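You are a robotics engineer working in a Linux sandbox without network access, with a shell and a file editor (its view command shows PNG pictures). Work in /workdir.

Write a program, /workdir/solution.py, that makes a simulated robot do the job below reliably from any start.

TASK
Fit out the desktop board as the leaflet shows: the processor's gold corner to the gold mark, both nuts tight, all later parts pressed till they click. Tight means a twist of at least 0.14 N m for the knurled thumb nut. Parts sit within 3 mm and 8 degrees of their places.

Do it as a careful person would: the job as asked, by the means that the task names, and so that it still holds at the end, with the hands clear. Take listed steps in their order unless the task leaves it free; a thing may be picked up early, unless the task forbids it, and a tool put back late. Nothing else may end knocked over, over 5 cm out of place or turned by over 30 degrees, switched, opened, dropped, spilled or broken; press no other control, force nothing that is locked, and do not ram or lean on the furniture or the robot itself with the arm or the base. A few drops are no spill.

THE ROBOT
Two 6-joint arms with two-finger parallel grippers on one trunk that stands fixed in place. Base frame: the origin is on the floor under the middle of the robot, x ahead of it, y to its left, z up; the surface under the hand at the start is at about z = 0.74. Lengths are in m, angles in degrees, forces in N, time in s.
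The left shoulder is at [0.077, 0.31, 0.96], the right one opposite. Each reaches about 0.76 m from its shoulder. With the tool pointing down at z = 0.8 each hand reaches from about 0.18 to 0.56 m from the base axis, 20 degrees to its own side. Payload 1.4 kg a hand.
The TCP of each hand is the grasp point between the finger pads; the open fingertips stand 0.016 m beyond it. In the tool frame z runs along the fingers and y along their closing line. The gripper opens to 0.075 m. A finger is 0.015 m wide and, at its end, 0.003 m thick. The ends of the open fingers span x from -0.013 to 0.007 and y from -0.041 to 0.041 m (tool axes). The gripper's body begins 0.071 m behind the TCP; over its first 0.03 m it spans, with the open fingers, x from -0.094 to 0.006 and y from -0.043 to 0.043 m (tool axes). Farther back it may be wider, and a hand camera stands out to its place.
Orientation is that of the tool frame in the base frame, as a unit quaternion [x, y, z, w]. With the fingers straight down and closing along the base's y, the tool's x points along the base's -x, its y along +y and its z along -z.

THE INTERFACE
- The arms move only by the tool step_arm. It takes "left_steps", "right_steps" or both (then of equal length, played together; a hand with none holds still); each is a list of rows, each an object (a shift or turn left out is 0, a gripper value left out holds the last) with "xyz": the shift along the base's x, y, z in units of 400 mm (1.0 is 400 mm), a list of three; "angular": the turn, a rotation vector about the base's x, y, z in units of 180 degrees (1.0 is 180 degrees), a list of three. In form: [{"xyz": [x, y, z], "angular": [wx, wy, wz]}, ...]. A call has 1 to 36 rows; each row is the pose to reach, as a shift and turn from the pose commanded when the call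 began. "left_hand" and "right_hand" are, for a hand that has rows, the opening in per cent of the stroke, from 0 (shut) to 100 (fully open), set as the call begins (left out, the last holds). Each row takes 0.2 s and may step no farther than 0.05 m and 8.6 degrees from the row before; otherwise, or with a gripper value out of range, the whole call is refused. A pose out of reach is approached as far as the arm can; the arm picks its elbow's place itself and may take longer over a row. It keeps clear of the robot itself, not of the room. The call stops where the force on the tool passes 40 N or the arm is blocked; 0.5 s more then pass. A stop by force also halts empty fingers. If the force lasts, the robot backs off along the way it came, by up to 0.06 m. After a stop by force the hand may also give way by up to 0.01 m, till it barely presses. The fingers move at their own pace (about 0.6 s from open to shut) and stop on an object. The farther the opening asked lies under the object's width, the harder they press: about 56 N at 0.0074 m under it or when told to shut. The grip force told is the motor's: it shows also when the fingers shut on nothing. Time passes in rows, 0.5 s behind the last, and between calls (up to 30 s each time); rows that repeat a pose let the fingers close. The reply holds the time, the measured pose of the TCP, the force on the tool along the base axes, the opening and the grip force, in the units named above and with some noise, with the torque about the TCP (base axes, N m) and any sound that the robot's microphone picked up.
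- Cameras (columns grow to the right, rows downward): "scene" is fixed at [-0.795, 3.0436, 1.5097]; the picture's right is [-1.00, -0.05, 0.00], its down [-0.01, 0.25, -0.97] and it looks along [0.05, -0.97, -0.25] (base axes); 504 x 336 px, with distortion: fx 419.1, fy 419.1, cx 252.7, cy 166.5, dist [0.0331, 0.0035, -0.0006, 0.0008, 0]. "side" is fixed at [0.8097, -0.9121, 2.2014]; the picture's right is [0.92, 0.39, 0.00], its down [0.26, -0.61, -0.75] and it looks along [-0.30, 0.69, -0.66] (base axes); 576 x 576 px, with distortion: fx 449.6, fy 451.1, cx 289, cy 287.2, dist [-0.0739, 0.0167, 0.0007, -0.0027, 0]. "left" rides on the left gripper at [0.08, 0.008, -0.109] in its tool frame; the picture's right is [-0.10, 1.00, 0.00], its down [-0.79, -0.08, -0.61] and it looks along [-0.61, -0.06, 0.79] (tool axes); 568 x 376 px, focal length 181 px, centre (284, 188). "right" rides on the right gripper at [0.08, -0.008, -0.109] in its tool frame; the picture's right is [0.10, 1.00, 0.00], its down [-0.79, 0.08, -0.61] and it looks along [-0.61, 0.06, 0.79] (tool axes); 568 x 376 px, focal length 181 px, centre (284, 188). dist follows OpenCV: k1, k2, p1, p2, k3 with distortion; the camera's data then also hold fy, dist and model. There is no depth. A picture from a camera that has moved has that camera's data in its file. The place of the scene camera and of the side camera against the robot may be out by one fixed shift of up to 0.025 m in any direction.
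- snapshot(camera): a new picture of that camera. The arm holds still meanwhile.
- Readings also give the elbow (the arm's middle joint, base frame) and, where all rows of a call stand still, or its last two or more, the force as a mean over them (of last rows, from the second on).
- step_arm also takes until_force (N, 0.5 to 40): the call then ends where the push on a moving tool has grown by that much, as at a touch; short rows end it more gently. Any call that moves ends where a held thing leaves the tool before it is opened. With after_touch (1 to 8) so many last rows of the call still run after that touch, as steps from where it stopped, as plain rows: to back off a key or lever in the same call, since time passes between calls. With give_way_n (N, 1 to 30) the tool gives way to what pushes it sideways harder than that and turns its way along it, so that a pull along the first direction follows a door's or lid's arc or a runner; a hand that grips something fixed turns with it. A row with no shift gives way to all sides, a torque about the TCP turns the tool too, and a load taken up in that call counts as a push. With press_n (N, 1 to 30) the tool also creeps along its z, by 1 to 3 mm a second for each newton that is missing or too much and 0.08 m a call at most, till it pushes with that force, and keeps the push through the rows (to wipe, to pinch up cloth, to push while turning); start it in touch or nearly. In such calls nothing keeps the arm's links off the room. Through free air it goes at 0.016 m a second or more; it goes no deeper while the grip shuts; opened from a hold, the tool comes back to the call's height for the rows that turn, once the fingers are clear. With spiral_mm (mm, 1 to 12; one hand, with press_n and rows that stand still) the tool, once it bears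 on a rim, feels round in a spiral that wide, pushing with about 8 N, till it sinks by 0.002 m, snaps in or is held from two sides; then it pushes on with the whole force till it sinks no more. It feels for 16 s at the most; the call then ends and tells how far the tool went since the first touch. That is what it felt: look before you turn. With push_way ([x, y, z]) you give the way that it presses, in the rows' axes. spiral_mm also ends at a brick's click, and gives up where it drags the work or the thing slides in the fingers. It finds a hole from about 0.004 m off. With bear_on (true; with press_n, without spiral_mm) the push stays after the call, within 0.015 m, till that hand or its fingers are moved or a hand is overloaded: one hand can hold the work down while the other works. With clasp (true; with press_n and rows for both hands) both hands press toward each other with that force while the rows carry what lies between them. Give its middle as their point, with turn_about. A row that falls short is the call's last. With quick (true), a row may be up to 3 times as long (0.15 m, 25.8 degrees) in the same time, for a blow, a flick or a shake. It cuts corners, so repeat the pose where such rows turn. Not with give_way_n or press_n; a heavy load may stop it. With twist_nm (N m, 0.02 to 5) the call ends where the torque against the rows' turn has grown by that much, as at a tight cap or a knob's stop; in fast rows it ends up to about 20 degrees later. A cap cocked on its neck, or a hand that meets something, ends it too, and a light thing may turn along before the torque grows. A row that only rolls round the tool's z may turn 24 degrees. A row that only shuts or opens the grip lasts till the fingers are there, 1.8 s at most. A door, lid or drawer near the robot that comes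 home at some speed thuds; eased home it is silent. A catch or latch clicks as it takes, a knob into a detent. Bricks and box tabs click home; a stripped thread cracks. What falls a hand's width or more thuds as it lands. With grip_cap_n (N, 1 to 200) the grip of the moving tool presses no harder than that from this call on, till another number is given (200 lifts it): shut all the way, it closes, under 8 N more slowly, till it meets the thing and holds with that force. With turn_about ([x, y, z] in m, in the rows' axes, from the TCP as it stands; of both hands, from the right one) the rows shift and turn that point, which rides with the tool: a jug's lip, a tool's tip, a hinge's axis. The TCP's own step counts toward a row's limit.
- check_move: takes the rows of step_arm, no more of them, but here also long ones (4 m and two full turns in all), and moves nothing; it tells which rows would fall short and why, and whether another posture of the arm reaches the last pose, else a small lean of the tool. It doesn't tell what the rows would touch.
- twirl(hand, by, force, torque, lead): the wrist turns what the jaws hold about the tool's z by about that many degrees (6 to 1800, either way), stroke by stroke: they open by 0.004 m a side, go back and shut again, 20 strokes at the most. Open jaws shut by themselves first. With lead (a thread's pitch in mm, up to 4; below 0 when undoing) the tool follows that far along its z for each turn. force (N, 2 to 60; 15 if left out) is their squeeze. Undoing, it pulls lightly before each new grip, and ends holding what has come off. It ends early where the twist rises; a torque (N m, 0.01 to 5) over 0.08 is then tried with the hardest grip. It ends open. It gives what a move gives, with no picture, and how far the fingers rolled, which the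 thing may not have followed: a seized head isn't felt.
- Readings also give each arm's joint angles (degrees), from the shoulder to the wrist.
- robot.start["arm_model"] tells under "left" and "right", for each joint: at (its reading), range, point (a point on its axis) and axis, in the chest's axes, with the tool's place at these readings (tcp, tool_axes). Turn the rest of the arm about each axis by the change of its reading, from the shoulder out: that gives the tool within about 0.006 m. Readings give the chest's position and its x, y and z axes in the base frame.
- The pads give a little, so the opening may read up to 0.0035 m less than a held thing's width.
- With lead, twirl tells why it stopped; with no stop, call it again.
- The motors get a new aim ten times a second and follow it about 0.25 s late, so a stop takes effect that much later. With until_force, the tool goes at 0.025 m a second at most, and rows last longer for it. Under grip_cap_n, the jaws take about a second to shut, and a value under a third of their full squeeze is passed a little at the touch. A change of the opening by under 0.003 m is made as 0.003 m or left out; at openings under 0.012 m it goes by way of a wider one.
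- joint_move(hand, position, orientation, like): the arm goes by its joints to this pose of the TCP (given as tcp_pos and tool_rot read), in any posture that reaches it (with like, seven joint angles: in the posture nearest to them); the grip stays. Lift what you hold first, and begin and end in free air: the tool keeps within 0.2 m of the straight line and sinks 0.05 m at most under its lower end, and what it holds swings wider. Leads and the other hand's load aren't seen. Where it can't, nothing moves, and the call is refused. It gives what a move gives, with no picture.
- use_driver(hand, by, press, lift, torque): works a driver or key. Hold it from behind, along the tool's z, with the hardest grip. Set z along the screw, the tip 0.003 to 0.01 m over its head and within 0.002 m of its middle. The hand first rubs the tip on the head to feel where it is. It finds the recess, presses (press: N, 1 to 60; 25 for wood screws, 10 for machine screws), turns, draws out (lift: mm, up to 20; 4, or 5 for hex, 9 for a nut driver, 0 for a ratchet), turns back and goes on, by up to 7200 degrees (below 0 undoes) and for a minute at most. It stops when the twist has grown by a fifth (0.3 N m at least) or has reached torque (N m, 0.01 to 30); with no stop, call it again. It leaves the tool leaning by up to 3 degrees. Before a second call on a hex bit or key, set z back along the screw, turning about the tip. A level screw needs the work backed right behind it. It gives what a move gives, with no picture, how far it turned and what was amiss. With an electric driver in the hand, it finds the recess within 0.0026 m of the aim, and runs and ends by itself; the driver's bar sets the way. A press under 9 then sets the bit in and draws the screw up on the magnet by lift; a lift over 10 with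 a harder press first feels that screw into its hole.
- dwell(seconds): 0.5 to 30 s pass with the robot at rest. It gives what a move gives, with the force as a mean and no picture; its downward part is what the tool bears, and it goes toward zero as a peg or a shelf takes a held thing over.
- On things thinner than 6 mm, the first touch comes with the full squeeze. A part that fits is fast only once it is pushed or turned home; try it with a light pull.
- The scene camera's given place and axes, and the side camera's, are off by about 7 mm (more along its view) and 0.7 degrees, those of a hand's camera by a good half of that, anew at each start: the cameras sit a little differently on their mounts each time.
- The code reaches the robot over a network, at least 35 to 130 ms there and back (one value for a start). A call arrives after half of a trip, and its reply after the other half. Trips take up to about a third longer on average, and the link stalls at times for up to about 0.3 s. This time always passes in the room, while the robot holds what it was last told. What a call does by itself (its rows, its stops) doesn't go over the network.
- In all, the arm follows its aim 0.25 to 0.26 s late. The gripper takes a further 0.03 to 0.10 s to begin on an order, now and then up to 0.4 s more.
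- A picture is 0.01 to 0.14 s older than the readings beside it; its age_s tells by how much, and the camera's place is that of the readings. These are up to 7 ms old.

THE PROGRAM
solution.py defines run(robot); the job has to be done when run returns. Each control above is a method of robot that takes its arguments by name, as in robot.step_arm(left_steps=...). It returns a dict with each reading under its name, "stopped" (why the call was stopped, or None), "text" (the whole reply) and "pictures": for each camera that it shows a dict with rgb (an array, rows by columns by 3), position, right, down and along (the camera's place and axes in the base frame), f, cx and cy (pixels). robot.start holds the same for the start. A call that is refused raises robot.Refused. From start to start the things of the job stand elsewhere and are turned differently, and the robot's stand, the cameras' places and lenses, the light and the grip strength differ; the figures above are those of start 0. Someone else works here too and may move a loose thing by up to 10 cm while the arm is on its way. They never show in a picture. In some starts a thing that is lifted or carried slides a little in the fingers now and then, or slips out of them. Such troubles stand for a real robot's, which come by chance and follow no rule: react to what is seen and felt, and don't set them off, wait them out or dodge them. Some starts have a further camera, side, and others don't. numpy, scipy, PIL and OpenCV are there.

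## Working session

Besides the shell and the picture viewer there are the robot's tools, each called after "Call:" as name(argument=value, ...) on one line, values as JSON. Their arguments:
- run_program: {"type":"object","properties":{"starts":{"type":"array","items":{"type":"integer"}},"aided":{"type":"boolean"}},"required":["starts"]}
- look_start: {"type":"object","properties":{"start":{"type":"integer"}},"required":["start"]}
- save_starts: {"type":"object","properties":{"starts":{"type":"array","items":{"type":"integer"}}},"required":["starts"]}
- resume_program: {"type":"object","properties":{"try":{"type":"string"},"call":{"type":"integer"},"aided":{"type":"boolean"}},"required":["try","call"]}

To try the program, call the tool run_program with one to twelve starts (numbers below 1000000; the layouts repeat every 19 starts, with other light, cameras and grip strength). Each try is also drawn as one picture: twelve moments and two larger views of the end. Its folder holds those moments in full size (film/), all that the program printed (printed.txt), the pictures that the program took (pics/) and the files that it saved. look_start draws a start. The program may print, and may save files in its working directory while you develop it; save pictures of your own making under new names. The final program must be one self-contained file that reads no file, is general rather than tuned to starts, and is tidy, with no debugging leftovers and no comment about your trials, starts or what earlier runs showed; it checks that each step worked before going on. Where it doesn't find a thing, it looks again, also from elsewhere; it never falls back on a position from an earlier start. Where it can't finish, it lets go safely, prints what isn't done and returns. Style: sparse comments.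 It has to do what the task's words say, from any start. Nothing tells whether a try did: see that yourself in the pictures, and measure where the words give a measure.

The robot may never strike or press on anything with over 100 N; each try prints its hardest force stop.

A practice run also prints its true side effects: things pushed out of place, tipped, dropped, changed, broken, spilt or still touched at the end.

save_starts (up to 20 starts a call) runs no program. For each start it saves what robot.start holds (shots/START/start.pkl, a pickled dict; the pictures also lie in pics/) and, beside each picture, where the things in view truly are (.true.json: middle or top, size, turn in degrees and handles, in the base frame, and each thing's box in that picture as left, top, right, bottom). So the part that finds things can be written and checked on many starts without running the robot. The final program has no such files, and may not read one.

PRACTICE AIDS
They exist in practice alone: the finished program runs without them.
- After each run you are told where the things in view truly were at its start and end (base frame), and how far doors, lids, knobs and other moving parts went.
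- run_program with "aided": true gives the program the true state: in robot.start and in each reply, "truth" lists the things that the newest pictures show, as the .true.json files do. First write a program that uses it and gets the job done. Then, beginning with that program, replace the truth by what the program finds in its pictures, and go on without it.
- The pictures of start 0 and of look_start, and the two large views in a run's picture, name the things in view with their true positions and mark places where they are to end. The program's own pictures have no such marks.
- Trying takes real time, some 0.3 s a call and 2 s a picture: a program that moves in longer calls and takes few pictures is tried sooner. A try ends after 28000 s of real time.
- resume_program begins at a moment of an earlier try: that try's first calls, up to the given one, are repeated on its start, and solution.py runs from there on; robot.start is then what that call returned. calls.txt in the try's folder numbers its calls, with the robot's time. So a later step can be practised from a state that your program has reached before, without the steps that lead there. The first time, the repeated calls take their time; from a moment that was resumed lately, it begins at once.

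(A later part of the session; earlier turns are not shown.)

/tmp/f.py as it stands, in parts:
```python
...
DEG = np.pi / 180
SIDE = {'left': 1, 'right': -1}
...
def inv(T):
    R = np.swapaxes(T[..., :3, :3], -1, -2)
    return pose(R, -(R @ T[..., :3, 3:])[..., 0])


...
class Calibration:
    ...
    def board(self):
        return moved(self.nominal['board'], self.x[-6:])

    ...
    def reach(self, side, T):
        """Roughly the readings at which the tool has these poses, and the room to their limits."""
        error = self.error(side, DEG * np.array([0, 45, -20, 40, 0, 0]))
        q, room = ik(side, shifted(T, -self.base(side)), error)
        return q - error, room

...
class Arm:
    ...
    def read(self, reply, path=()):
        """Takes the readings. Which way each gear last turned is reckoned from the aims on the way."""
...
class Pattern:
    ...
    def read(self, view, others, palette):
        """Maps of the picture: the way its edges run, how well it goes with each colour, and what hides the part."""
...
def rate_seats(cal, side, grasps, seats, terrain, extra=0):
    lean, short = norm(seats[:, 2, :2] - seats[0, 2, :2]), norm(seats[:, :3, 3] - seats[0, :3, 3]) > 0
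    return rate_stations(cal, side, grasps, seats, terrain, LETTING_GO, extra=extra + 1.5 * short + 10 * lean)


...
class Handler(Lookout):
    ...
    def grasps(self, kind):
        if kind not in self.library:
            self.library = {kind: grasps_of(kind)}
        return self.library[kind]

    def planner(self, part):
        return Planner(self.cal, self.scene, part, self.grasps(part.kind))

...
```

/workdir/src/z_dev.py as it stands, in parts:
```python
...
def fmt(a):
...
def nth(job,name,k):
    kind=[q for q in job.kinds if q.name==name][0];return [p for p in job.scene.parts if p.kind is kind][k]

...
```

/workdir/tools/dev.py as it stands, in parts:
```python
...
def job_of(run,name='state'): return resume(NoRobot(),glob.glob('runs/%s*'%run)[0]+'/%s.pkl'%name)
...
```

```bash
cd /workdir; cat src/l_plan.py
```

```text
# ---------------------------------------------------------------- planning

PICKING, HANDING, LETTING_GO = 0.008, 0.012, 0.005
STAND_OFF, HAND_OVER, PINCH = 0.05, 2.5, 0.0015
LAYING = {'clock cell': 14, 'drive heat sink': 7, 'stick drive': 4, 'long heat sink': 4}


def meeting_poses(side):
    """Poses of the giving hand in the air between the two arms."""
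    draw = np.random.default_rng(0).uniform
    q = draw((-58, 0, -45, -70, -70, -110), (-20, 60, 50, 75, 70, 110), (120000, 6)) * DEG * (SIDE[side], 1, 1, 1, 1, 1)
    T = fk(side, q)
    return T[(abs(T[:, :3, 3] - (0.39, 0, 0.93)) < (0.08, 0.1, 0.08)).all(1) & (T[:, 2, 2] < 0.35)][:5000]


MEETINGS = {side: meeting_poses(side) for side in SIDE}


def in_view(kind, load, eyes, hands, terrain=None):
    """For each camera's place, the share of a part that it sees past some hands, given as pose and opening."""
    marks, normals = apply(load, kind.skin.points[::7]), kind.skin.normals[::7] @ load[:3, :3].T
    back = eyes[:, None] - marks
    ray = marks[:, None] + back[:, :, None] * np.geomspace(0.02, 0.8, 14)[:, None]
    free = np.all([np.minimum(*hand_distance(apply(inv(tool), ray), opening)).min(2) > 0 for tool, opening in hands], 0)
    if terrain is not None:
        free &= (ray[..., 2] > terrain.height(ray)).all(2)
    facing = np.maximum((back * normals).sum(2) / norm(back) / norm(normals), 0)
    return (facing * free).mean(1) / np.maximum(facing.mean(1), np.sqrt(0.25 * facing.mean(1)))


def rate_holds(cal, side, grasps, poses, terrain, slack, loose=None, slant=0.55):
    """The cost of holding the part at each pose in each grasp.

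    In a seat the fingertips need room both ways: opened, and squeezed into the part's outline."""
    cost = np.full((len(poses), len(grasps)), np.inf, np.float32)
    upward = np.float32(poses[:, 2, :3]) @ np.float32(grasps.G[:, 1:3, :3]).transpose(1, 2, 0)
    pairs = np.argwhere((upward[1] < 0.05) & (abs(upward[0]) < slant))
    for at, held in [batch.T for batch in np.array_split(pairs, 1 + len(pairs) // 6000)]:
        tools, width = poses[at] @ inv(grasps.G[held]), grasps.width[held]
        room = cal.reach(side, tools)[1]
        ok = np.flatnonzero(room > 0.5 * DEG)
        gaps = [width[ok] + slack] + [np.maximum(width[ok] - 0.003, 0)] * (slack == LETTING_GO)
        tips = np.min([terrain.clearance(shifted(tools[ok], 0.0012 * Z), opened(FINGER_BALLS[:40], gap)) for gap in gaps], 0)
        ok, tips = ok[tips >= 0], tips[tips >= 0]
        fingers = opened(FINGER_BALLS, width[ok] + slack)
        near = terrain.clearance(shifted(tools[ok], 0.003 * Z), fingers)
        far = np.minimum(terrain.clearance(tools[ok], BODY_BALLS), terrain.clearance(tools[ok], opened(SLIDER_BALLS, width[ok] + slack)))
        total = 2 * lack(room[ok], 9 * DEG) + 2 * lack(near, 0.006) + 2 * lack(far, 0.016) + 0.6 * (1 + tools[ok, 2, 2])
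        total += 6 * lack(room[ok], 3.5 * DEG)
        if slack == LETTING_GO:
            eye = (tools[ok] @ cal.mount(side))[:, 2, 3] - poses[at[ok], 2, 3]
            total += 3 * lack(tips, 0.0038) + 3 * lack(near, 0.004) + 3 * lack(eye, 0.09)
        if loose is not None:
            total += 8 * lack(np.minimum(loose.clearance(tools[ok], fingers), loose.clearance(tools[ok], BODY_BALLS) - 0.006), 0.013)
        cost[at[ok], held[ok]] = np.where((near > -0.0007) & (far > 0.003), total, np.inf)
    return cost


def rate_stations(*arguments, extra=0):
    """For each grasp the cost of holding the part at the best of some poses, and which pose that is."""
    cost = rate_holds(*arguments) + np.reshape(extra, (-1, 1))
    return cost.min(0), cost.argmin(0)


def rate_picks(cal, side, grasps, poses, terrain, loose):
    """Like rate_holds, for taking a part up. The bracket of a card that lies flat gives no hold."""
    pinches = (grasps.width < PINCH) & (poses[:, 2, 2:3] < 0.9)
    return np.where(pinches, np.inf, rate_holds(cal, side, grasps, poses, terrain, PICKING, loose))


def rate_seats(cal, side, grasps, seats, terrain, extra=0):
    lean, short = norm(seats[:, 2, :2] - seats[0, 2, :2]), norm(seats[:, :3, 3] - seats[0, :3, 3]) > 0
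    return rate_stations(cal, side, grasps, seats, terrain, LETTING_GO, extra=extra + 1.5 * short + 10 * lean)


def hands_apart(first, second):
    """The least distance between two hands that hold one part, with a discount on that of their bodies."""
    gaps = []
    for one, other in ((first, second), (second, first)):
        M = np.float32(one.G @ inv(other.G))
        balls = [opened(FINGER_BALLS[:12], other.width), opened(FINGER_BALLS[::3], other.width + HANDING),
                 opened(FINGER_BALLS[1::3], other.width + HANDING), opened(SLIDER_BALLS[::3], other.width + HANDING)]
        width = np.float32(one.width)[:, None]
        fingers, body = hand_distance(apply(M, np.float32(np.concatenate(balls, 1)[..., :3])), width, HANDING)
        bodies = np.minimum(*hand_distance(apply(M, np.float32(BODY_BALLS[::2, :3])), width, HANDING)) - BODY_BALLS[::2, 3]
        gaps += [fingers.min(1), body.min(1) / 2.5, bodies.min(1) / 2.5]
    return np.min(gaps, 0)


def rate_pairs(first, second):
    facing = (first.G[:, 2, :3] * second.G[:, 2, :3]).sum(1)
    cost, ok = np.full(len(facing), np.inf), np.flatnonzero(facing < 0.55)
    if len(ok):
        gap = hands_apart(first[ok], second[ok])
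        cost[ok] = np.where(gap > 0.0022, HAND_OVER + 6 * lack(gap, 0.007) + 2 * np.maximum(facing[ok], 0), np.inf)
    return cost


def varied(cost, most):
    """Some of the cheaper choices, not all alike."""
    noisy = cost - 0.7 * np.random.default_rng(0).gumbel(size=len(cost))
    chosen = np.union1d(np.argsort(noisy)[:most], np.argsort(cost)[:most // 10])
    return chosen[np.isfinite(cost[chosen])]


class Step:
    """A grasp of one arm and what comes next: the seat, a meeting at which the other arm takes over, or a rest on the mat."""

    def __init__(self, side, grasp, cost, meeting=None, taker=None, rest=None):
        self.side, self.grasp, self.cost, self.meeting, self.taker, self.rest = side, grasp, cost, meeting, taker, rest


class Planner:
    """Finds the grasps by which a part gets to its seat: one, or more with hand-overs in the air or a rest on the mat."""

    def __init__(self, cal, scene, part, grasps):
        self.cal, self.scene, self.part, self.kind, self.grasps = cal, scene, part, part.kind, grasps
        self.seats, self.terrain, self.loose = scene.board @ part.seat @ part.kind.seatings, scene.terrain([part]), scene.loose(part)
        self.ends = {side: rate_seats(cal, side, grasps, self.seats, self.terrain)[0] + grasps.cost for side in SIDE}
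        self.relays, self.rests, self.effort = {}, None, 1

    def spots(self, pitch):
        """Level places on the mat and the rack."""
        scene, terrain = self.scene, self.terrain
        spots = apply(scene.board, np.array(list(itertools.product(*[np.arange(*b, pitch) for b in scene.mat.T], [0]))))
        spots[:, 2] = terrain.height(spots)
        level = terrain.height(spots, -3) < np.minimum(spots[:, 2], TABLE_Z + 0.006) + 0.001
        edge = np.min([terrain.height(spots + 0.013 * way) for way in (X, Y, -X, -Y)], 0) < spots[:, 2] - 0.001
        rack = (spots[:, 1] > scene.board[1, 3]) & ~edge & (self.kind.name != 'thumb nut')
        return spots[level & (spots[:, 0] > 0.33) & ((spots[:, 2] < TABLE_Z + 0.002) | rack)]

    def free(self, poses):
        """Those poses at which the part lies clear of everything."""
        if len(poses) > 4000:
            return np.vstack([self.free(half) for half in np.array_split(poses, 2)])
        outline = apply(poses, self.kind.hull[::3])
        return poses[(self.terrain.height(outline, 4).max(1) < outline[..., 2].min(1) + 0.002) & (self.loose.height(outline, 7).max(1) == 0)]

    def straight(self, poses):
        """For each pose at rest, the cost of taking the part from there straight to its seat."""
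        cost = np.full(len(poses), np.inf)
        for side, chosen in [(side, varied(self.ends[side], 100)) for side in SIDE]:
            picks = rate_picks(self.cal, side, self.grasps[chosen], poses, self.terrain, self.loose)
            cost = np.minimum(cost, (picks + self.ends[side][chosen]).min(1, initial=np.inf))
        return cost + 2 * (apply(poses, self.kind.hull)[..., 2].min(-1) > TABLE_Z + 0.002)

    def prospects(self, poses):
        """Roughly the cost of going on from each pose at rest. For hand-overs it is best if both arms can take the part."""
        grasps = self.grasps[varied(self.grasps.cost, 300)]
        picks = [(rate_picks(self.cal, side, grasps, poses, self.terrain, self.loose) + grasps.cost).min(1) for side in SIDE]
        least = min(30, *[ends.min() for ends in self.ends.values()])
        return np.minimum(self.straight(poses), least + 5 + np.minimum(picks, 20).mean(0) + np.minimum(np.min(picks, 0), 30))

    def roughly(self, rate, poses):
        """The cost of some poses, allowing for a part that comes to lie a little off."""
        cost = rate(poses)
        shaken = [rate(pose(rz(yaw * DEG) @ poses[:, :3, :3], poses[:, :3, 3] + np.array([x, y, 0]) * MM))
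                  for x, y, yaw in ((5, 0, 7), (-5, 0, 7), (0, 5, -7), (0, -5, -7))]
        return (cost + np.minimum(shaken, cost + 8).sum(0)) / 5

    def resting(self):
        """Poses on the mat from which a hand can take the part straight to its seat, each with the cost of that."""
        if self.rests is None:
            spots, chance, found = self.spots(0.02), np.random.default_rng(self.part.layings), []
            spots = spots[(self.terrain.height(spots, -1) < TABLE_Z + 0.012) & (spots[:, 0] < 0.62) & (abs(spots[:, 1]) < 0.42)]
            for rest in self.kind.steady:
                poses = self.kind.lying(rest, chance.uniform(0, 2 * np.pi, (12, len(spots))), spots).reshape(-1, 4, 4)
                poses = chance.permutation(self.free(poses))[:700 if self.kind.turns else 2000]
                poses = poses[varied(self.straight(poses), 40)]
                found.append((poses, self.roughly(self.straight, poses)))
            self.rests = [np.concatenate(a) for a in zip(*found)]
        return self.rests

    def takers(self, side, relayed):
        """Grasps with the cost of all that follows them: the seating, or else one more hand-over."""
        if not relayed:
            chosen = varied(self.ends[side], 250 * self.effort)
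            return self.grasps[chosen], self.ends[side][chosen]
        if side not in self.relays:
            last = varied(self.ends[OTHER[side]], 60)
            middle = varied(self.grasps.cost, 40000 * self.effort // max(len(last), 1))
            cost = np.full(len(middle), np.inf)
            for k in last:
                pairs = rate_pairs(self.grasps[middle], self.grasps[np.full(len(middle), k)])
                cost = np.minimum(cost, pairs + self.ends[OTHER[side]][k] + self.grasps.cost[middle] + 1)
            chosen = varied(cost, 250)
            self.relays[side] = self.grasps[middle[chosen]], cost[chosen]
        return self.relays[side]

    def meeting(self, side, given, taken):
        """The cost of the best pose in the air for a hand-over, and the giver's pose there."""
        givers, across = MEETINGS[side], given.G[0] @ inv(taken.G[0])
        ready = across @ pose(p=-STAND_OFF * Z)
        eye = (ready @ self.cal.mount(OTHER[side]))[None, :3, 3]
        seen = in_view(self.kind, given.G[0], eye, [(np.eye(4), given.width[0]), (ready, taken.width[0] + HANDING)])[0]
        if seen < 0.25:
            return np.inf, None
        takers = givers @ across
        qa, qb = self.cal.reach(side, givers), self.cal.reach(OTHER[side], takers)
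        back = pose(p=-STAND_OFF * Z)
        backed = self.cal.reach(OTHER[side], takers @ back)[1], self.cal.reach(side, givers @ back)[1] + 3 * DEG
        room = np.min([qa[1], qb[1], *backed, 72 * DEG - abs(qb[0][:, 0])], 0)
        cost = 2 * lack(room, 35 * DEG) + 0.3 * (2 + givers[:, 2, 2] + takers[:, 2, 2]) + abs(givers[:, 2, 3] - 0.87) * 4
        cost += 5 * lack(seen, 0.8) + 3 * lack(np.minimum(givers[:, 0, 3], takers[:, 0, 3]) - 0.28, 0.1)
        ok = np.argsort(np.where(room > 7 * DEG, cost, np.inf))[:min(120, (room > 7 * DEG).sum())]
        links = link_balls(side, qa[0][ok]), link_balls(OTHER[side], qb[0][ok])
        gaps = [norm(links[0][:, :, None] - links[1][:, None]).min((1, 2)) - 2 * LINK_RADIUS]
        for tools, balls in ((givers[ok], links[1]), (takers[ok], links[0])):
            gaps += [np.minimum(*hand_distance(apply(inv(tools), balls), 0.075)).min(1) - LINK_RADIUS,
                     self.terrain.clearance(shifted(tools, -0.01 * Z), hand_balls(0.075)),
                     self.terrain.clearance(tools @ back @ pose(p=-0.015 * Z), BODY_BALLS)]
        ok = ok[np.min(gaps, 0) > 0.02]
        return (cost[ok[0]], givers[ok[0]]) if len(ok) else (np.inf, None)

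    def best(self, starts):
        """The best first step. starts: for each arm the grasps it can begin with, their costs, and those of seating."""
        best = Step(None, None, np.inf)
        for side, (grasps, cost, seating) in starts.items():
            k = np.argmin(cost + seating)
            if cost[k] + seating[k] < best.cost:
                best = Step(side, grasps[[k]], cost[k] + seating[k])
        least, passing = min(ends.min() for ends in self.ends.values()), 4 * (self.kind.name == 'buzzer') + 1.5 * (self.kind.radius < 0.02)
        for side, (grasps, cost, _) in starts.items():
            before = cost + LAYING.get(self.kind.name, 2.5) + 3 * self.part.layings
            if before.min() + least + 1.5 < best.cost:
                best = self.laying(side, grasps[varied(before, 150)], before[varied(before, 150)], best)
        for relayed in (False, True):
            for side, (grasps, cost, _) in starts.items():
                before = cost + passing * (1 + relayed)
                if before.min() + (HAND_OVER + 1.5) * (1 + relayed) < best.cost:
                    takers, after = self.takers(OTHER[side], relayed)
                    chosen = varied(before, 60000 * self.effort // max(len(after), 1))
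                    best = self.handing(side, grasps[chosen], before[chosen], takers, after, best)
        if best.side is None and self.effort == 1 and min(cost.min() for _, cost, _ in starts.values()) + least < np.inf:
            self.relays, self.effort = {}, 2
            return self.best(starts)
        return best

    def laying(self, side, grasps, before, best):
        poses, after = self.resting()
        total = rate_holds(self.cal, side, grasps, shifted(poses, 0.002 * Z), self.terrain, PICKING, self.loose) + after[:, None] + before
        if total.min(initial=np.inf) >= best.cost:
            return best
        at, k = np.unravel_index(total.argmin(), total.shape)
        return Step(side, grasps[[k]], total[at, k], rest=poses[at])

    def handing(self, side, givers, before, takers, after, best):
        total = (before[:, None] + after).ravel()
        order = np.argsort(total)[:np.isfinite(total).sum()]
        for first in range(0, len(order), 2500):
            batch = order[first:first + 2500]
            if total[batch[0]] + HAND_OVER + 1 > best.cost:
                break
            i, j = np.divmod(batch, len(after))
            cost = total[batch] + rate_pairs(givers[i], takers[j])
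            for k in varied(cost, 10):
                if cost[k] + 0.6 < best.cost:
                    extra, meeting = self.meeting(side, givers[i[[k]]], takers[j[[k]]])
                    if cost[k] + extra < best.cost:
                        best = Step(side, givers[i[[k]]], cost[k] + extra, meeting, takers[j[[k]]])
        return best
```

```bash
cd /workdir; python3 tools/ev.py 051_start170 105 135 'examine,pick,again,shut,hand over,STUCK,!!,SLIP,lay,plan,next,pad,arrive,drag' | head -30; python3 tools/shots.py 051_start170 3 4 301 304 301r 304r; grep -n "cell" src/c_models.py; sed -n 50,75p src/c_models.py; cat src/j_scene.py
```

```text
108 ex ((.72 .64 .65) (.68 .22 .59) (.61 .20 .40) (.40 .31 .53)) [746 208 747] z[.79 .61 .02] y[.61 -.79 .02] E(3 
110 ex ((.78 .68 1)) [657 202 745] z[0 .01 1] y[0 1 -.01] E(0 -3 -1 t0/0)
110 plan 9.64 True False
110 pick video card left at[647 215 810] z[.41 -.51 -.76] y[-.88 0 -.47] 31.2 47.2 25.3
113 again .85/.75/.8 [1.5 .8 0 -.4 -.2 -.5] E(1 -2 -1 t1/0)
114 arrive [1.5 -.3 -.1]
115 shut 18.7 [16.5] 57
117 next [inf] 6.73 True False
119 HO left w,d,gap 1.2 18.0 [5.8]
121 again .52/.72/.9 [.9 -.4 -1.1 2 .5 -.7] E(1 -4 -2 t4/5)
122 arrive [-5.2 4 -1.5]
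124 again .49/.69/.8! [5.4 1.6 -2.2 1.9 .1 -.3] E(0 -2 -1 t5/6)
125 arrive [.5 -.8 1]
126 shut 1.0 [1.2] 57
130 next [.28] .28 False False
133 lay down at[610 -412 741] z[-.5 .87 0] y[-.87 -.5 0] at[608 -410 742] z[-.5 .87 -.01] y[-.87 -.5 0]
60:         'clock cell': ((78.4, -81.8), (12, 24), 20), 'video card': ((144, -6.5), (24, 116), 86)}
119:def cell():
123:def cell_top():
        at = (-93.5, 38 - 13 * k)
        solids += [disc(at, 6.1, (0, 6.8), SILVER, sides=8), disc(at, 4.2, (0, 6.85), (160, 70, 75), 2, False, 8)]
    return solids + [prism([(-85, 28.5), (-85, 16), (-72.5, 16)], 2, (0, 0.05), GOLD, False)]


BOARD = Model(board_solids())


FOAMS = {'network card': ((3, -36), (38, 61), 27), 'wireless module': ((-61, -36), (17, 36), 23),
         'start button': ((-104, -74), (16, 28), 15), 'security module': ((-123, -18), (16, 28), 15),
         'clock cell': ((78.4, -81.8), (12, 24), 20), 'video card': ((144, -6.5), (24, 116), 86)}


def rack_solids():
    solids = [box(318, 212, (0, 5), PINK)] + [box(150, 20, (5, 11), PINK, (-75, y)) for y in (34, 80)]
    for at, size, length in FOAMS.values():
        solids += [box(*size, (5, 11), PINK, at), box(2.8, length, (5, 11.03), SLIT, at, False)]
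    return solids


PLINTHS = ((-36, 67, 26, 26), (-29, -60, 60, 44), (43, 51.5, 9, 66), (47, -59, 9, 66))
RACK = Model(rack_solids())
PAD = Model([box(150, 212, (0, 5), PINK)] + [box(*plinth[2:], (5, 12.6), PINK, plinth[:2]) for plinth in PLINTHS])
TRUNK = [box(260, 900, (0, 1000), BLACK), box(385, 490, (0, 1050), BLACK)]
LEAFLET = Model([box((-8, 150), 430, (0, 12), WHITE), box((2, 150), 430, (0, 300), WHITE)])



# ---------------------------------------------------------------- what lies where

DEEP_BLUE = np.array([18., 56, 100])


class Scene:
    def __init__(self, board, kinds, views):
        self.board, self.views = board, list(views)
        self.parts = [Part(kind, k) for kind in kinds for k in range(len(kind.seats))]
        self.yaws = np.arctan2(board[1, 0], board[0, 0]) + np.arange(-16, 16.1, 1) * DEG
        self.pads, self.walls = [], []
        self.find_ground()

    def things(self, but=()):
        return [(p.model, p.T) for p in self.parts if p.T is not None and p.state != 'held' and p not in but]

    def around(self, but=()):
        return [(BOARD, self.board)] + self.pads + self.things(but)

    def terrain(self, but=()):
        return Terrain(self.around(but) + self.walls)

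    def loose(self, but):
        """The room beside the parts that a touch would shift or topple."""
        return Terrain(self.things([p for p in self.parts if p is but or p.state == 'seated']), 0)

    def covered(self, view):
        return view.blocked | outline_mask(view.camera, bodies_of([(BOARD, self.board)] + view.hand + self.walls), 1)

    def backdrop(self, view):
        """The pixels that show the hand, the board or what is beyond the table."""
        if view.backdrop is None:
            sight = rays(view.camera, np.stack(np.indices((HEIGHT, WIDTH), np.float32)[::-1], -1))
            ground = view.camera[:3, 3] + sight * ((TABLE_Z - view.camera[2, 3]) / np.minimum(sight[..., 2:], -1e-6))
            ground = (ground - self.board[:3, 3]) @ self.board[:3, :2]
            within = lambda low, high: ((ground > low) & (ground < high)).all(-1)
            pads = outline_mask(view.camera, bodies_of(self.pads))
            rim = np.ones((5, 5))
            zones = (within(self.mat[0] - 0.008, self.mat[1] + 0.008) & (cv2.erode(pads, rim) == 0), cv2.dilate(pads, rim) > 0,
                     ~within(self.mat[0] + 0.008, self.mat[1] - 0.008) & (cv2.erode(pads, rim) == 0))
            view.strange = strangeness(view, zones)
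            view.backdrop = self.covered(view) | ~within(*self.table)
        return view.backdrop

    def hider(self, but=()):
        bodies, masks = bodies_of(self.things(but)), {}

        def hidden(view):
            if view not in masks:
                masks[view] = self.backdrop(view) | outline_mask(view.camera, bodies, 1)
            return masks[view]
        return hidden

    def grounds(self, views):
        """A chart of some views, with how much the mat, a pad and the bare table show at each place of it."""
        chart = Chart(views, TABLE_Z + 0.003, self.covered)
        seen = [tones(v.crop((0, 0, WIDTH, HEIGHT))) for v in views]
        mat, pink = [chart.blend([np.float32(likeness(s, colour * 0.9, 0.35, 0.2) > -4) for s in seen]) for colour in GROUNDS[:2]]
        return chart, mat, pink, [np.clip((-s[..., 2] - 0.135) / 0.06, -1, 1) for s in seen]

    def find_pad(self, k, views, grounds):
        """Finds the rack on the left or the pad on the right, and with it the parts that come on it."""
        (chart, mat, pink, wood), model = grounds, (RACK, PAD)[k]
        local = (chart.points - self.board[:3, 3]) @ self.board[:3, :2]
        inside = ((local > self.mat[0] - 0.012) & (local < self.mat[1] + 0.012)).all(-1) & ((local[..., 1] < 0) == k)
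        votes = np.where(inside, pink, 0) - mat - np.maximum(chart.blend(wood), 0)
        guesses = [best_place(chart, votes, self.yaws, [(*np.c_[model.low, model.high][:2], 1)])] + [T for _, T in self.pads[k:k + 1]]
        covariance = spread(np.array([4, 4, 0.05]), np.array([0.05, 0.05, 1.5]))
        clear = clearest(views, guesses[-1][:3, 3], 0.1, self.covered, 3)
        T = max((Fit(model, T, covariance, clear, lambda v: v.hand, (2, 1, 1)) for T in guesses), key=lambda f: f.share * f.count).T
        self.pads[k:k + 1] = [(model, T)]
        self.floor = Terrain([(BOARD, self.board)] + self.pads)
        for part in self.parts:
            if part.state == 'home' and part.home[0] == k:
                part.T = T @ pose(p=np.array(part.home[1]) * MM)

    def find_ground(self):
        """Finds the mat, the two pads on it and the leaflet behind."""
        chart, mat, _, wood = grounds = self.grounds(self.views)
        local = (chart.points - self.board[:3, 3]) @ self.board[:3, :2]
        on_mat = morph(mat > 0.6, cv2.MORPH_OPEN, 0.008) & (abs(local) < (0.3, 0.5)).all(-1)
        low, high = self.mat = np.percentile(local[on_mat], (0.3, 99.7), axis=0)
        for k in (0, 1):
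            self.find_pad(k, self.views, grounds)
        bodies = bodies_of(self.things())
        votes = np.maximum(chart.blend(wood, [outline_mask(v.camera, bodies, 3) for v in self.views]), 2 * mat - 1)
        votes *= (local[..., 0] > 0.125) & (abs(local[..., 1]) < 0.36)
        edge = [((-0.012, 0.05), (-0.235, 0.235), 1), ((0, 0.05), (-0.21, 0.21), -1)]
        self.walls.append((LEAFLET, best_place(chart, votes, self.yaws, edge)))
        self.table = low - (0.03, 0.03), high + (0.16, 0.012)
        self.on_table = ((local > self.table[0]) & (local < self.table[1])).all(-1)

    def level(self, places):
        return self.floor.height(places)

    def settle(self, kind, T, ceiling=np.inf):
        """Lets a part sink and tip till it rests on what lies under it. What is higher than a ceiling counts as beside it."""
        for _ in range(2):
            points, middle = apply(T, kind.hull), apply(T, kind.model.middle)
            slopes = np.c_[np.ones(len(points)), (points - middle)[:, 1::-1] * (1, -1)]
            floor = np.where(self.level(points) < ceiling, self.level(points), TABLE_Z)
            step = linprog((1, 0, 0), -slopes, points[:, 2] - floor, bounds=[(None, None)] + [(-0.2, 0.2)] * 2).x
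            T = pose(rotmat([*step[1:], 0]), middle + step[0] * Z) @ shifted(T, -middle)
        return T

    def search(self, kind, views, place, reach, hidden, most=1, ceiling=TABLE_Z + 0.005):
        """The likeliest poses of a part within reach of a place, each with its score and the share of it that agrees."""
        views = clearest(views, place, kind.radius, hidden, 3)
        match = Match(kind.skin, views, place, 1.5 * kind.radius + reach, hidden)
        step = max(0.004, kind.radius / 5)
        offsets = np.arange(-int(reach / step), int(reach / step) + 1) * step
        at = place + np.array(list(itertools.product(offsets, offsets, [0])))
        at[:, 2] = np.minimum(self.level(at), ceiling)
        starts, odds, found = [], [], []
        for rest in kind.rests:
            turns = kind.turns if rest in ('up', 'down') else 1
            yaws = np.arange(0, 2 * np.pi / turns - 0.01, np.pi / 8) if turns else np.zeros(1)
            poses = kind.lying(rest, yaws[:, None], at)
            score = match.rate(poses.reshape(-1, 4, 4))[0].reshape(len(yaws), -1)
            best = np.argsort(-score.max(1))[:4 + 2 * most]
            starts.append(poses[best, score.argmax(1)[best]])
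            odds += [1 if rest in kind.usual else 0.8] * len(best)
        poses, scores = match.climb(np.vstack(starts), step / 2, np.pi / 16)
        for k in np.argsort(-scores * odds):
            if len(found) < most and all(kind.apart(poses[k], f[0])[1] > 25 * DEG for f in found):
                (score,), (area,) = match.rate(poses[[k]])
                (wider,), (wide_area,) = match.rate(poses[[k]], 1.35)
                score = (score - max(0, wider - score + 0.2 * (wide_area - area))) * odds[k]
                found.append((poses[k], score, score / (area + 0.05 * kind.radius ** 2)))
        return found

    def blobs(self, views, hidden, level=TABLE_Z + 0.01):
        """The places on the table that show something unknown, each with its size, and how well each place is seen."""
        chart = Chart(views, level, hidden)
        strange = chart.blend([v.strange for v in views]) * self.on_table
        return peaks(blur(strange, 1) > 0.45, chart, 0.0022, 0.009), chart

    def against(self, view, things):
        """A copy of a view in which some things count as the ground."""
        self.backdrop(view)
        view, frame = copy.copy(view), (0, 0, WIDTH, HEIGHT)
        colours, face, _, _ = render(things, view.camera, frame, 1)
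        palette, shades = np.unique(colours, axis=0, return_inverse=True)
        seen, view.strange = tones(blur(view.crop(frame), 0.6)), np.where(face > 0, np.float32(1), view.strange)
        for k, colour in enumerate(palette):
            zone = cv2.dilate(np.uint8((shades.ravel()[face] == k) & (face > 0)), np.ones((5, 5))) > 0
            alike = np.max([likeness(seen[zone], shade, light, 0.15, 0.1) for shade, light in (
                (0.8 * colour, 0.6), (DEEP_BLUE, 0.5), (0.6 * colour + 45, 0.25))], 0)
            view.strange[zone] = np.minimum(view.strange[zone], np.maximum(-alike / 3 - 0.5, 0))
        view.backdrop = view.blocked | outline_mask(view.camera, bodies_of(view.hand), 1)
        return view

    def fallen(self, part, views, least):
        """The likeliest poses of a part that has fallen on the board, each with the share of it that agrees."""
        kind, hidden, found = part.kind, lambda view: view.backdrop, []
        things = [(BOARD, self.board)] + [(p.model, p.T) for p in self.parts if p.state == 'seated']
        views, self.floor = [self.against(view, things) for view in views], Terrain(things + self.pads)
        blobs = [place for place, _ in self.blobs(views, hidden, self.board[2, 3] + 0.008)[0] if self.level(place) > TABLE_Z + 0.012]
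        for place in [place for place in blobs if all(norm((place - decoy)[:2]) > 0.012 for decoy in part.decoys)][:4]:
            found += self.search(kind, views, place, 0.008 + 0.4 * kind.radius, hidden, 3, self.board[2, 3] + 0.007)
        return [(self.settle(kind, T), share) for T, _, share in sorted(found, key=lambda f: -f[2])[:4] if share > least]

    def unexplained(self, views):
        """The places on the mat that show something unknown, or that no view shows well."""
        found, chart = self.blobs(views, self.hider())
        local = (chart.points - self.board[:3, 3]) @ self.board[:3, :2]
        free = self.terrain().height(chart.points) < TABLE_Z + 0.012
        unseen = (chart.seen < 0.08) & free & ((local > self.mat[0]) & (local < self.mat[1])).all(-1) & (abs(local) > 0.13).any(-1)
        gaps = peaks(unseen, chart, 0.007, 0.06)
        return [place for place, size in found if size > 0.004][:5] + [place for place, _ in gaps][:4]

    def review(self, views, but):
        """Checks the loose parts that these views show well, and gives up those that have been moved."""
        moved_parts = []
        for part in self.parts:
            if views and part is not but and part.state == 'loose' and part.T is not None:
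                hidden, view = self.hider([part]), views[0]
                if sharpness(view, part.middle) > 0.4 and in_sight(view, apply(part.T, part.kind.hull), hidden(view)).all():
                    if self.search(part.kind, views, part.middle, 0.006, hidden)[0][2] < 0.1:
                        moved_parts.append(part)
        for part in moved_parts:
            note('gone', part.kind.name, part.middle)
            part.lose(part.middle)

    def find_missing(self, views, least=0.15):
        if views and any(part.T is None for part in self.parts):
            self.find([part for part in self.parts if part.T is None], views, least)

    def find(self, parts, views, least=0.15):
        """Looks for parts all over the table. What explains the most is taken first."""
        for part in parts:
            part.T, part.trust = None, 0
        hidden, found = self.hider(), []
        for place, size in self.blobs(views, hidden)[0]:
            for kind in {p.kind: 0 for p in parts}:
                sizes = np.sort(kind.model.high - kind.model.low)
                if size > 0.12 * sizes[1]:
                    found.append((kind, *self.search(kind, views, place, 0.005 + 0.25 * kind.radius, hidden)[0], None))
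        while found:
            best = max(found, key=lambda f: f[2] * max(f[3], 0))
            found = [f for f in found if f is not best]
            kind, T, score, share, judged = best
            place = apply(T, kind.model.middle)
            waiting = [p for p in parts if p.kind is kind and p.T is None and all(norm(place - d) > 0.012 for d in p.decoys)]
            if share < least or not waiting:
                continue
            if judged is hidden:
                waiting[0].T, waiting[0].trust = T, share
                hidden = self.hider()
            elif all(norm(place - p.middle) > 0.4 * (kind.radius + p.kind.radius) or p.state == 'held'
                     for p in self.parts if p.T is not None):
                found.append((kind, *self.search(kind, views, place, 0.004, hidden)[0], hidden))
```

View /workdir/v/a.png

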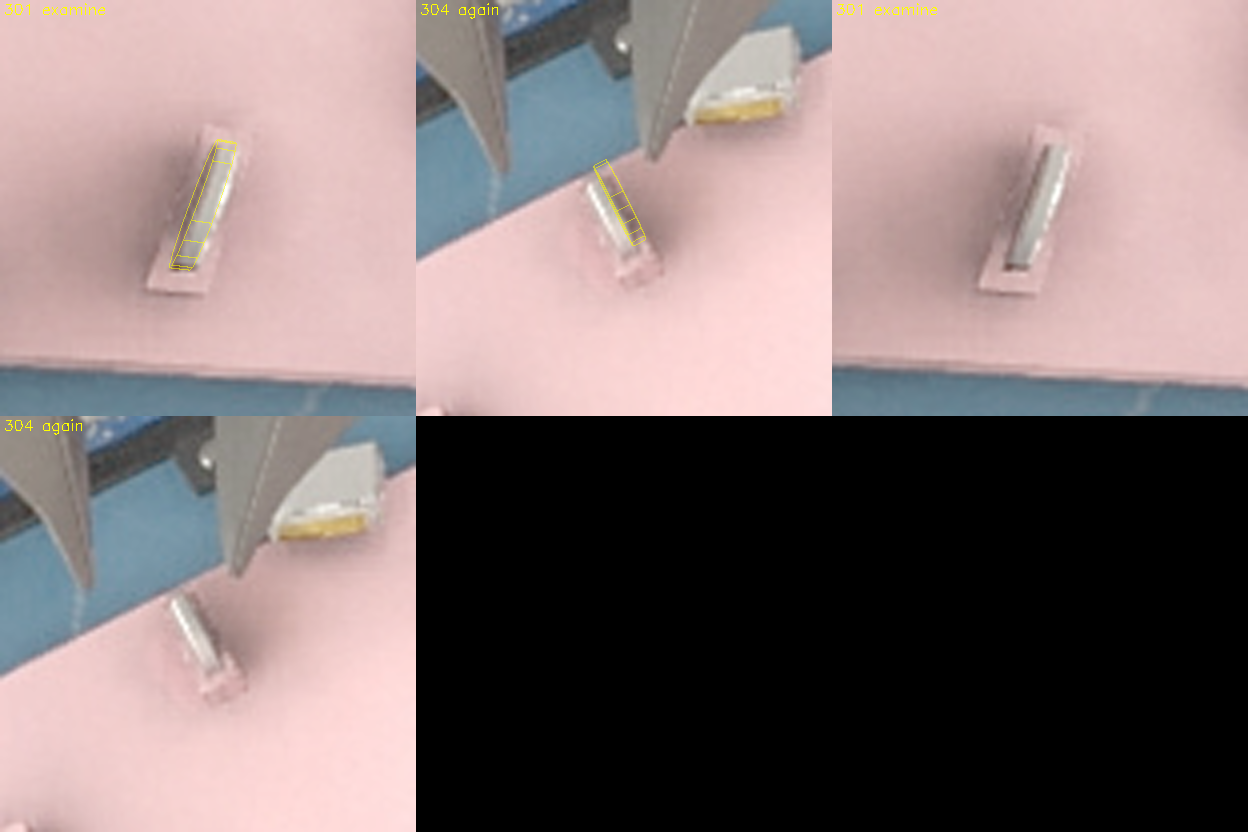

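```bash
cd /workdir; ls runs/051_start170; cat src/k_grasp.py; cat > t172.py <<'E'
exec(open('tools/dev.py').read())
for run,st in (('051_start170','after_long_heat_sink1'),('049_start151','after_long_heat_sink1'),('049_start134','after_long_heat_sink1'),('049_start138','after_long_heat_sink1')):
    job=job_of(run,st);part=nth(job,'clock cell',0)
    pl=job.planner(part);print(run,job.scene.board[:3,3]*1e3,[(s,np.isfinite(e).sum(),e.min()) for s,e in pl.ends.items()],len(job.scene.walls))
    for s in SIDE:
        T=pl.seats[:,None]@inv(pl.grasps.G)[None];T=T.reshape(-1,4,4);T=T[T[:,2,2]<0.05]
        room=job.cal.reach(s,T)[1];ok=room>0.5*DEG;print('  ',s,len(T),ok.sum(),room.max()/DEG)
        k=np.argsort(pl.ends[s])[:3]
        for i in k:
            if np.isfinite(pl.ends[s][i]):
                c,j=rate_seats(job.cal,s,pl.grasps[[i]],pl.seats,pl.terrain);Ti=pl.seats[j[0]]@inv(pl.grasps.G[i]);print('    ',fmt(Ti),pl.ends[s][i],pl.grasps.width[i],job.cal.reach(s,Ti)[1]/DEG)
E
(ulimit -v 3000000; timeout 250 python3 -u t172.py 2>&1 | tail -50)
```

```text
after_clock_cell.pkl
after_long_heat_sink.pkl
after_long_heat_sink1.pkl
after_survey.pkl
calls.txt
film
film.png
log_00047.pkl
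log_00105.pkl
log_00298.pkl
log_00628.pkl
log_00796.pkl
notes.txt
pics
printed.txt
solution.py
state.pkl


# ---------------------------------------------------------------- ways to hold a part

ANCHOR = np.array([-1, 0, 12]) * MM
WIDEST = 0.0695


def lack(value, enough):
    return np.maximum(1 - value / enough, 0) ** 2


def finger_face():
    """Points of a finger's inner face as x, setback and z. The pad's come first, then a guard around it."""
    pad = [(x, 0, z) for z in np.arange(13.6, -9, -2) for x in np.arange(4.5, -8, -2.4)]
    guard = [(x, 1.3, z) for z in np.arange(17, -13, -5) for x in (8, 0.88 * z - 23)] + [(x, 1.3, 17) for x in (-4, 0, 4)]
    guard += [(x, 1.3 - 0.05 * (z + 12), z) for z in np.arange(-12, -60, -9) for x in np.linspace(7, 0.88 * z - 22, 5)]
    return np.array(pad + guard) * MM, len(pad)


def anchors(low, high, narrow):
    """Places for the fingertip on a face: along its middle lines, at its corners and along its long edges."""
    insets = np.array([-1, 1.5, 4, 7, 12]) * MM
    middle, half = (low + high) / 2, (high - low) / 2
    steps = [[s * (h - inset) for inset in insets if inset < h - MM for s in (1, -1)] * (not thin)
             for h, thin in zip(half, narrow)]
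    places = [(0, 0)] + [(u, 0) for u in steps[0]] + [(0, v) for v in steps[1]]
    places += [(u, v) for u in steps[0][2:8] for v in steps[1][2:8] if abs(half[0] - abs(u) - half[1] + abs(v)) < MM]
    for k in (0, 1):
        if half[k] > 0.025:
            places += [(along, across)[::1 - 2 * k] for along in half[k] * np.array([-0.6, 0.6]) for across in steps[1 - k][2::]]
    return middle + np.array(places)


class Grasps:
    """Poses of a part in the tool frame, each with the fingers' distance, a cost, and how much farther they may open."""

    def __init__(self, G, width, cost, play):
        self.G, self.width, self.cost, self.play = G, width, cost, play

    def __getitem__(self, index):
        return Grasps(self.G[index], self.width[index], self.cost[index], self.play[index])

    def __len__(self):
        return len(self.cost)

    def shun(self, G):
        """Makes the grasps dear that are like one that failed."""
        alike = (self.G[:, :3, :3] * G[:3, :3]).sum((1, 2)) > 1 + 2 * np.cos(22 * DEG)
        self.cost = self.cost + 4 * alike * (norm(apply(self.G @ inv(G), ANCHOR) - ANCHOR) < 0.012)

    def leaning(self, angle):
        """Deep grasps on a standing card's top edge, come at aslant. The card swings square as the fingers shut."""
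        at = apply(inv(self.G), ANCHOR - 0.005 * Z)
        fits = (abs(self.G[:, 1, 0]) > 0.99) & (self.G[:, 2, 2] < -0.85) & (abs(at[:, 2] - 0.057) < 0.004)
        swing = pose(ry(angle), at - at @ ry(angle).T)
        return Grasps(self.G @ swing, self.width + 0.03 * abs(angle), np.where(fits, self.cost + 1 + abs(angle), np.inf), self.play)


def tools_on(solid, axis, skews=()):
    """Sets of the tool's poses with the fingers on both sides of a solid, each with its extra cost."""
    low, high, across = solid.corners.min(0), solid.corners.max(0), [(axis + 1) % 3, (axis + 2) % 3]
    round_about = np.argmax(abs(solid.normals[-1])) if len(solid.corners) > 16 else None
    spots = anchors(low[across], high[across], [round_about not in (None, axis, k) for k in across])
    places = np.tile((low + high) / 2, (len(spots), 1))
    places[:, across] = spots
    square = np.roll(np.eye(3), axis - 1, 0) @ ry(np.arange(0, 360, 5) * DEG)
    square = np.vstack([square, square @ rz(np.pi)])
    for about, skew in [(0, 0)] + [s[1:] for s in skews if s[0] == axis]:
        R = turn(about, skew * DEG) @ (square[square[:, 2, 2] < -0.2] if skew else square)
        yield pose(R[:, None], places - (R @ ANCHOR)[:, None]).reshape(-1, 4, 4), 1.2 * bool(skew)


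def grasps_of(kind):
    found = [close_on(kind, kind.body, batch, extra) for axis in np.flatnonzero(np.ptp(kind.body[0].corners, axis=0) < WIDEST)
             for tools, extra in tools_on(kind.body[0], axis, kind.skews) for batch in np.array_split(tools, 1 + len(tools) // 2000)]
    if kind.tab:
        found.append(close_on(kind, kind.body, *next(tools_on(kind.body[1], 2))))
        G, width, cost, _ = close_on(kind, [kind.tab], *next(tools_on(kind.tab, 1)))
        guarded = np.vstack([FINGER_BALLS + shift for shift in MM * np.array([(2, 0, 1.5, 0), (-2, 0, 1.5, 0)])])
        play, free = np.zeros(len(G)), np.arange(len(G))
        for slack in np.arange(0.004, 0.0161, 0.001):
            points = np.float32(apply(inv(G[free]), opened(guarded, width.min() + slack)[:, :3]))
            for solid in kind.body:
                if solid is not kind.tab:
                    beside = (points @ np.float32(solid.normals.T) > np.float32(solid.offsets + 0.0003)).any(-1).all(-1)
                    points, free = points[beside], free[beside]
            play[free] = slack
        found.append([a[play > 0.0045] for a in (G, width, cost + 0.5 + 2 * lack(play, 0.012), play)])
    return Grasps(*[np.concatenate(a) for a in zip(*found)])


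def close_on(kind, solids, tools, extra):
    """Shuts the fingers from poses in the part's frame, and keeps the grasps that hold."""
    face, pads = finger_face()
    origins, way = np.float32(apply(tools, face * (1, 0, 1))), np.float32(tools[:, :3, 1])
    sides = np.full((2,) + origins.shape[:2], -1, np.float32)
    for solid in solids:
        slope = (way @ np.float32(solid.normals.T) + np.float32(1e-7)).T[..., None]
        crossings = np.moveaxis(np.float32(solid.offsets) - origins @ np.float32(solid.normals.T), -1, 0) / slope
        ends = np.where(slope > 0, crossings, 1).min(0), np.where(slope < 0, -crossings, 1).min(0)
        np.maximum(sides, np.array(ends) - np.float32(face[:, 1]), out=sides, where=ends[0] + ends[1] > 0)
    stops = sides.max(2)
    touch = (sides[..., :pads] > stops[..., None] - 0.001) & (stops[..., None] > -1)
    count, width = touch.sum(2), stops.sum(0)
    spots = touch @ face[:pads] / np.maximum(count, 1)[..., None]
    slant = (norm(spots[0] - spots[1]) - 0.002) / np.maximum(width, MM)
    G = inv(shifted(tools, way * (stops[0] - stops[1])[:, None] / 2))
    depth = np.minimum(0.0146 - face[:pads, 2], np.minimum(0.009 - face[:pads, 0], face[:pads, 0] + 0.012))
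    hold = np.minimum((touch * depth).max(2).min(0), 0.007)
    keep = (count.min(0) >= 4) & (hold > 0.0025) & (slant < 0.5) & (width < WIDEST)
    G, width, spots = G[keep], width[keep], spots.mean(0)[keep]
    lever = norm((apply(G, kind.model.middle) - spots) * (1, 0, 1))
    cost = extra + 10 / count.min(0)[keep] + ((0.007 - hold[keep]) / 0.003) ** 2 + lever / 0.04 + 2 * np.maximum(slant[keep], 0)
    outline = np.vstack([kind.model.corners[::1 + len(kind.model.corners) // 60], kind.skin.points[::12]])
    keep = hand_distance(apply(G, outline), width[:, None])[1].min(1) > 0.004
    return G[keep], width[keep], cost[keep], np.minimum(0.075 - width[keep], 0.016)
051_start170 [562.17 -75.44 754.38] [('left', np.int64(4), np.float64(10.541917894661953)), ('right', np.int64(20), np.float64(5.319263926941956))] 9
   left 5188 566 36.448352746126815
     at[569 -25 774] z[ 0.64 -0.   -0.77] y[ 0.  1. -0.] 10.541917894661953 0.020050073 3.56613736690359
     at[569 -25 774] z[ 0.64 -0.   -0.77] y[ 0.  1. -0.] 10.551552275250973 0.020050073 3.56613736690359
     at[568 -25 773] z[ 0.71 -0.   -0.71] y[ 0.  1. -0.] 12.660880671538777 0.020050073 10.553600305558856
   right 5188 1146 48.49029519726488
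     at[580 -38 781] z[ 0.    0.64 -0.77] y[ 1. -0.  0.] 5.319263926941956 0.0032 3.1579386236483615
     at[580 -38 781] z[ 0.    0.64 -0.77] y[ 1. -0.  0.] 5.328898307530978 0.0032 3.157938623648412
     at[580 -35 781] z[ 0.    0.77 -0.64] y[-1.  0. -0.] 5.425708231726452 0.0032 2.6257980553722824
049_start151 [561.93 -76.25 754.92] [('left', np.int64(4), np.float64(10.640374277413418)), ('right', np.int64(22), np.float64(5.282370320756043))] 1
   left 5188 598 36.537854625098234
     at[569 -26 774] z[ 0.64 -0.   -0.77] y[-0.  1. -0.] 10.640374277413418 0.020050073 3.4898676367250325
     at[569 -26 774] z[ 0.64 -0.   -0.77] y[-0.  1. -0.] 10.649565400090395 0.020050073 3.4898676367250325
     at[568 -26 774] z[ 0.71 -0.   -0.71] y[-0.  1. -0.] 12.73075734237618 0.020050073 10.473611209876763
   right 5188 1152 48.754902772263655
     at[580 -39 782] z[-0.    0.64 -0.77] y[ 1.  0. -0.] 5.282370320756043 0.0032 3.2190964490023175
     at[580 -39 782] z[-0.    0.64 -0.77] y[ 1.  0. -0.] 5.29156144343302 0.0032 3.2190964490023175
     at[580 -36 781] z[-0.    0.77 -0.64] y[-1. -0.  0.] 5.351042685309215 0.0032 2.701257044589907
049_start134 [561.99 -75.21 754.37] [('left', np.int64(16), np.float64(5.60478466342281)), ('right', np.int64(6), np.float64(6.980707526774251))] 1
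   left 5188 796 40.53920428370366
     at[580 -17 782] z[-0.   -0.77 -0.64] y[-1.  0.  0.] 5.60478466342281 0.0032 1.7400198726834228
     at[580 -17 782] z[-0.   -0.77 -0.64] y[-1.  0.  0.] 5.6164400373887124 0.0032 1.7400198726834228
     at[580 -17 785] z[-0.   -0.77 -0.64] y[-1.  0.  0.] 5.99048721839268 0.0032 1.811492587653301
   right 5188 1006 48.79138006834252
     at[571 -25 775] z[ 0.5  -0.   -0.87] y[0. 1. 0.] 6.980707526774251 0.020050073 5.746617295068804
     at[571 -25 775] z[ 0.5  -0.   -0.87] y[0. 1. 0.] 6.992362900740153 0.020050073 5.746617295068804
     at[570 -25 775] z[ 0.57 -0.   -0.82] y[0. 1. 0.] 8.116146134384943 0.020050073 13.6237468569655
049_start138 [561.64 -74.64 754.73] [('left', np.int64(70), np.float64(3.7170507561843857)), ('right', np.int64(6), np.float64(9.039507435807062))] 1
   left 5188 920 43.49260348547184
     at[580 -15 779] z[-0.   -0.77 -0.64] y[ 1. -0. -0.] 3.7170507561843857 0.0032 2.843779488836638
     at[580 -15 779] z[-0.   -0.77 -0.64] y[ 1. -0. -0.] 3.7320555795600185 0.0032 2.8437794888365935
     at[580 -18 782] z[-0.   -0.64 -0.77] y[-1.  0.  0.] 3.7962039361398032 0.0032 2.14486404626182
   right 5188 1078 48.55703515433605
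     at[569 -25 775] z[ 0.57 -0.   -0.82] y[ 0.  1. -0.] 9.039507435807062 0.020050073 14.122154692748758
     at[569 -25 775] z[ 0.57 -0.   -0.82] y[ 0.  1. -0.] 9.054512259182696 0.020050073 14.122154692748758
     at[570 -25 776] z[ 0.5  -0.   -0.87] y[ 0.  1. -0.] 9.102888227076374 0.020050073 6.285555026526376
```

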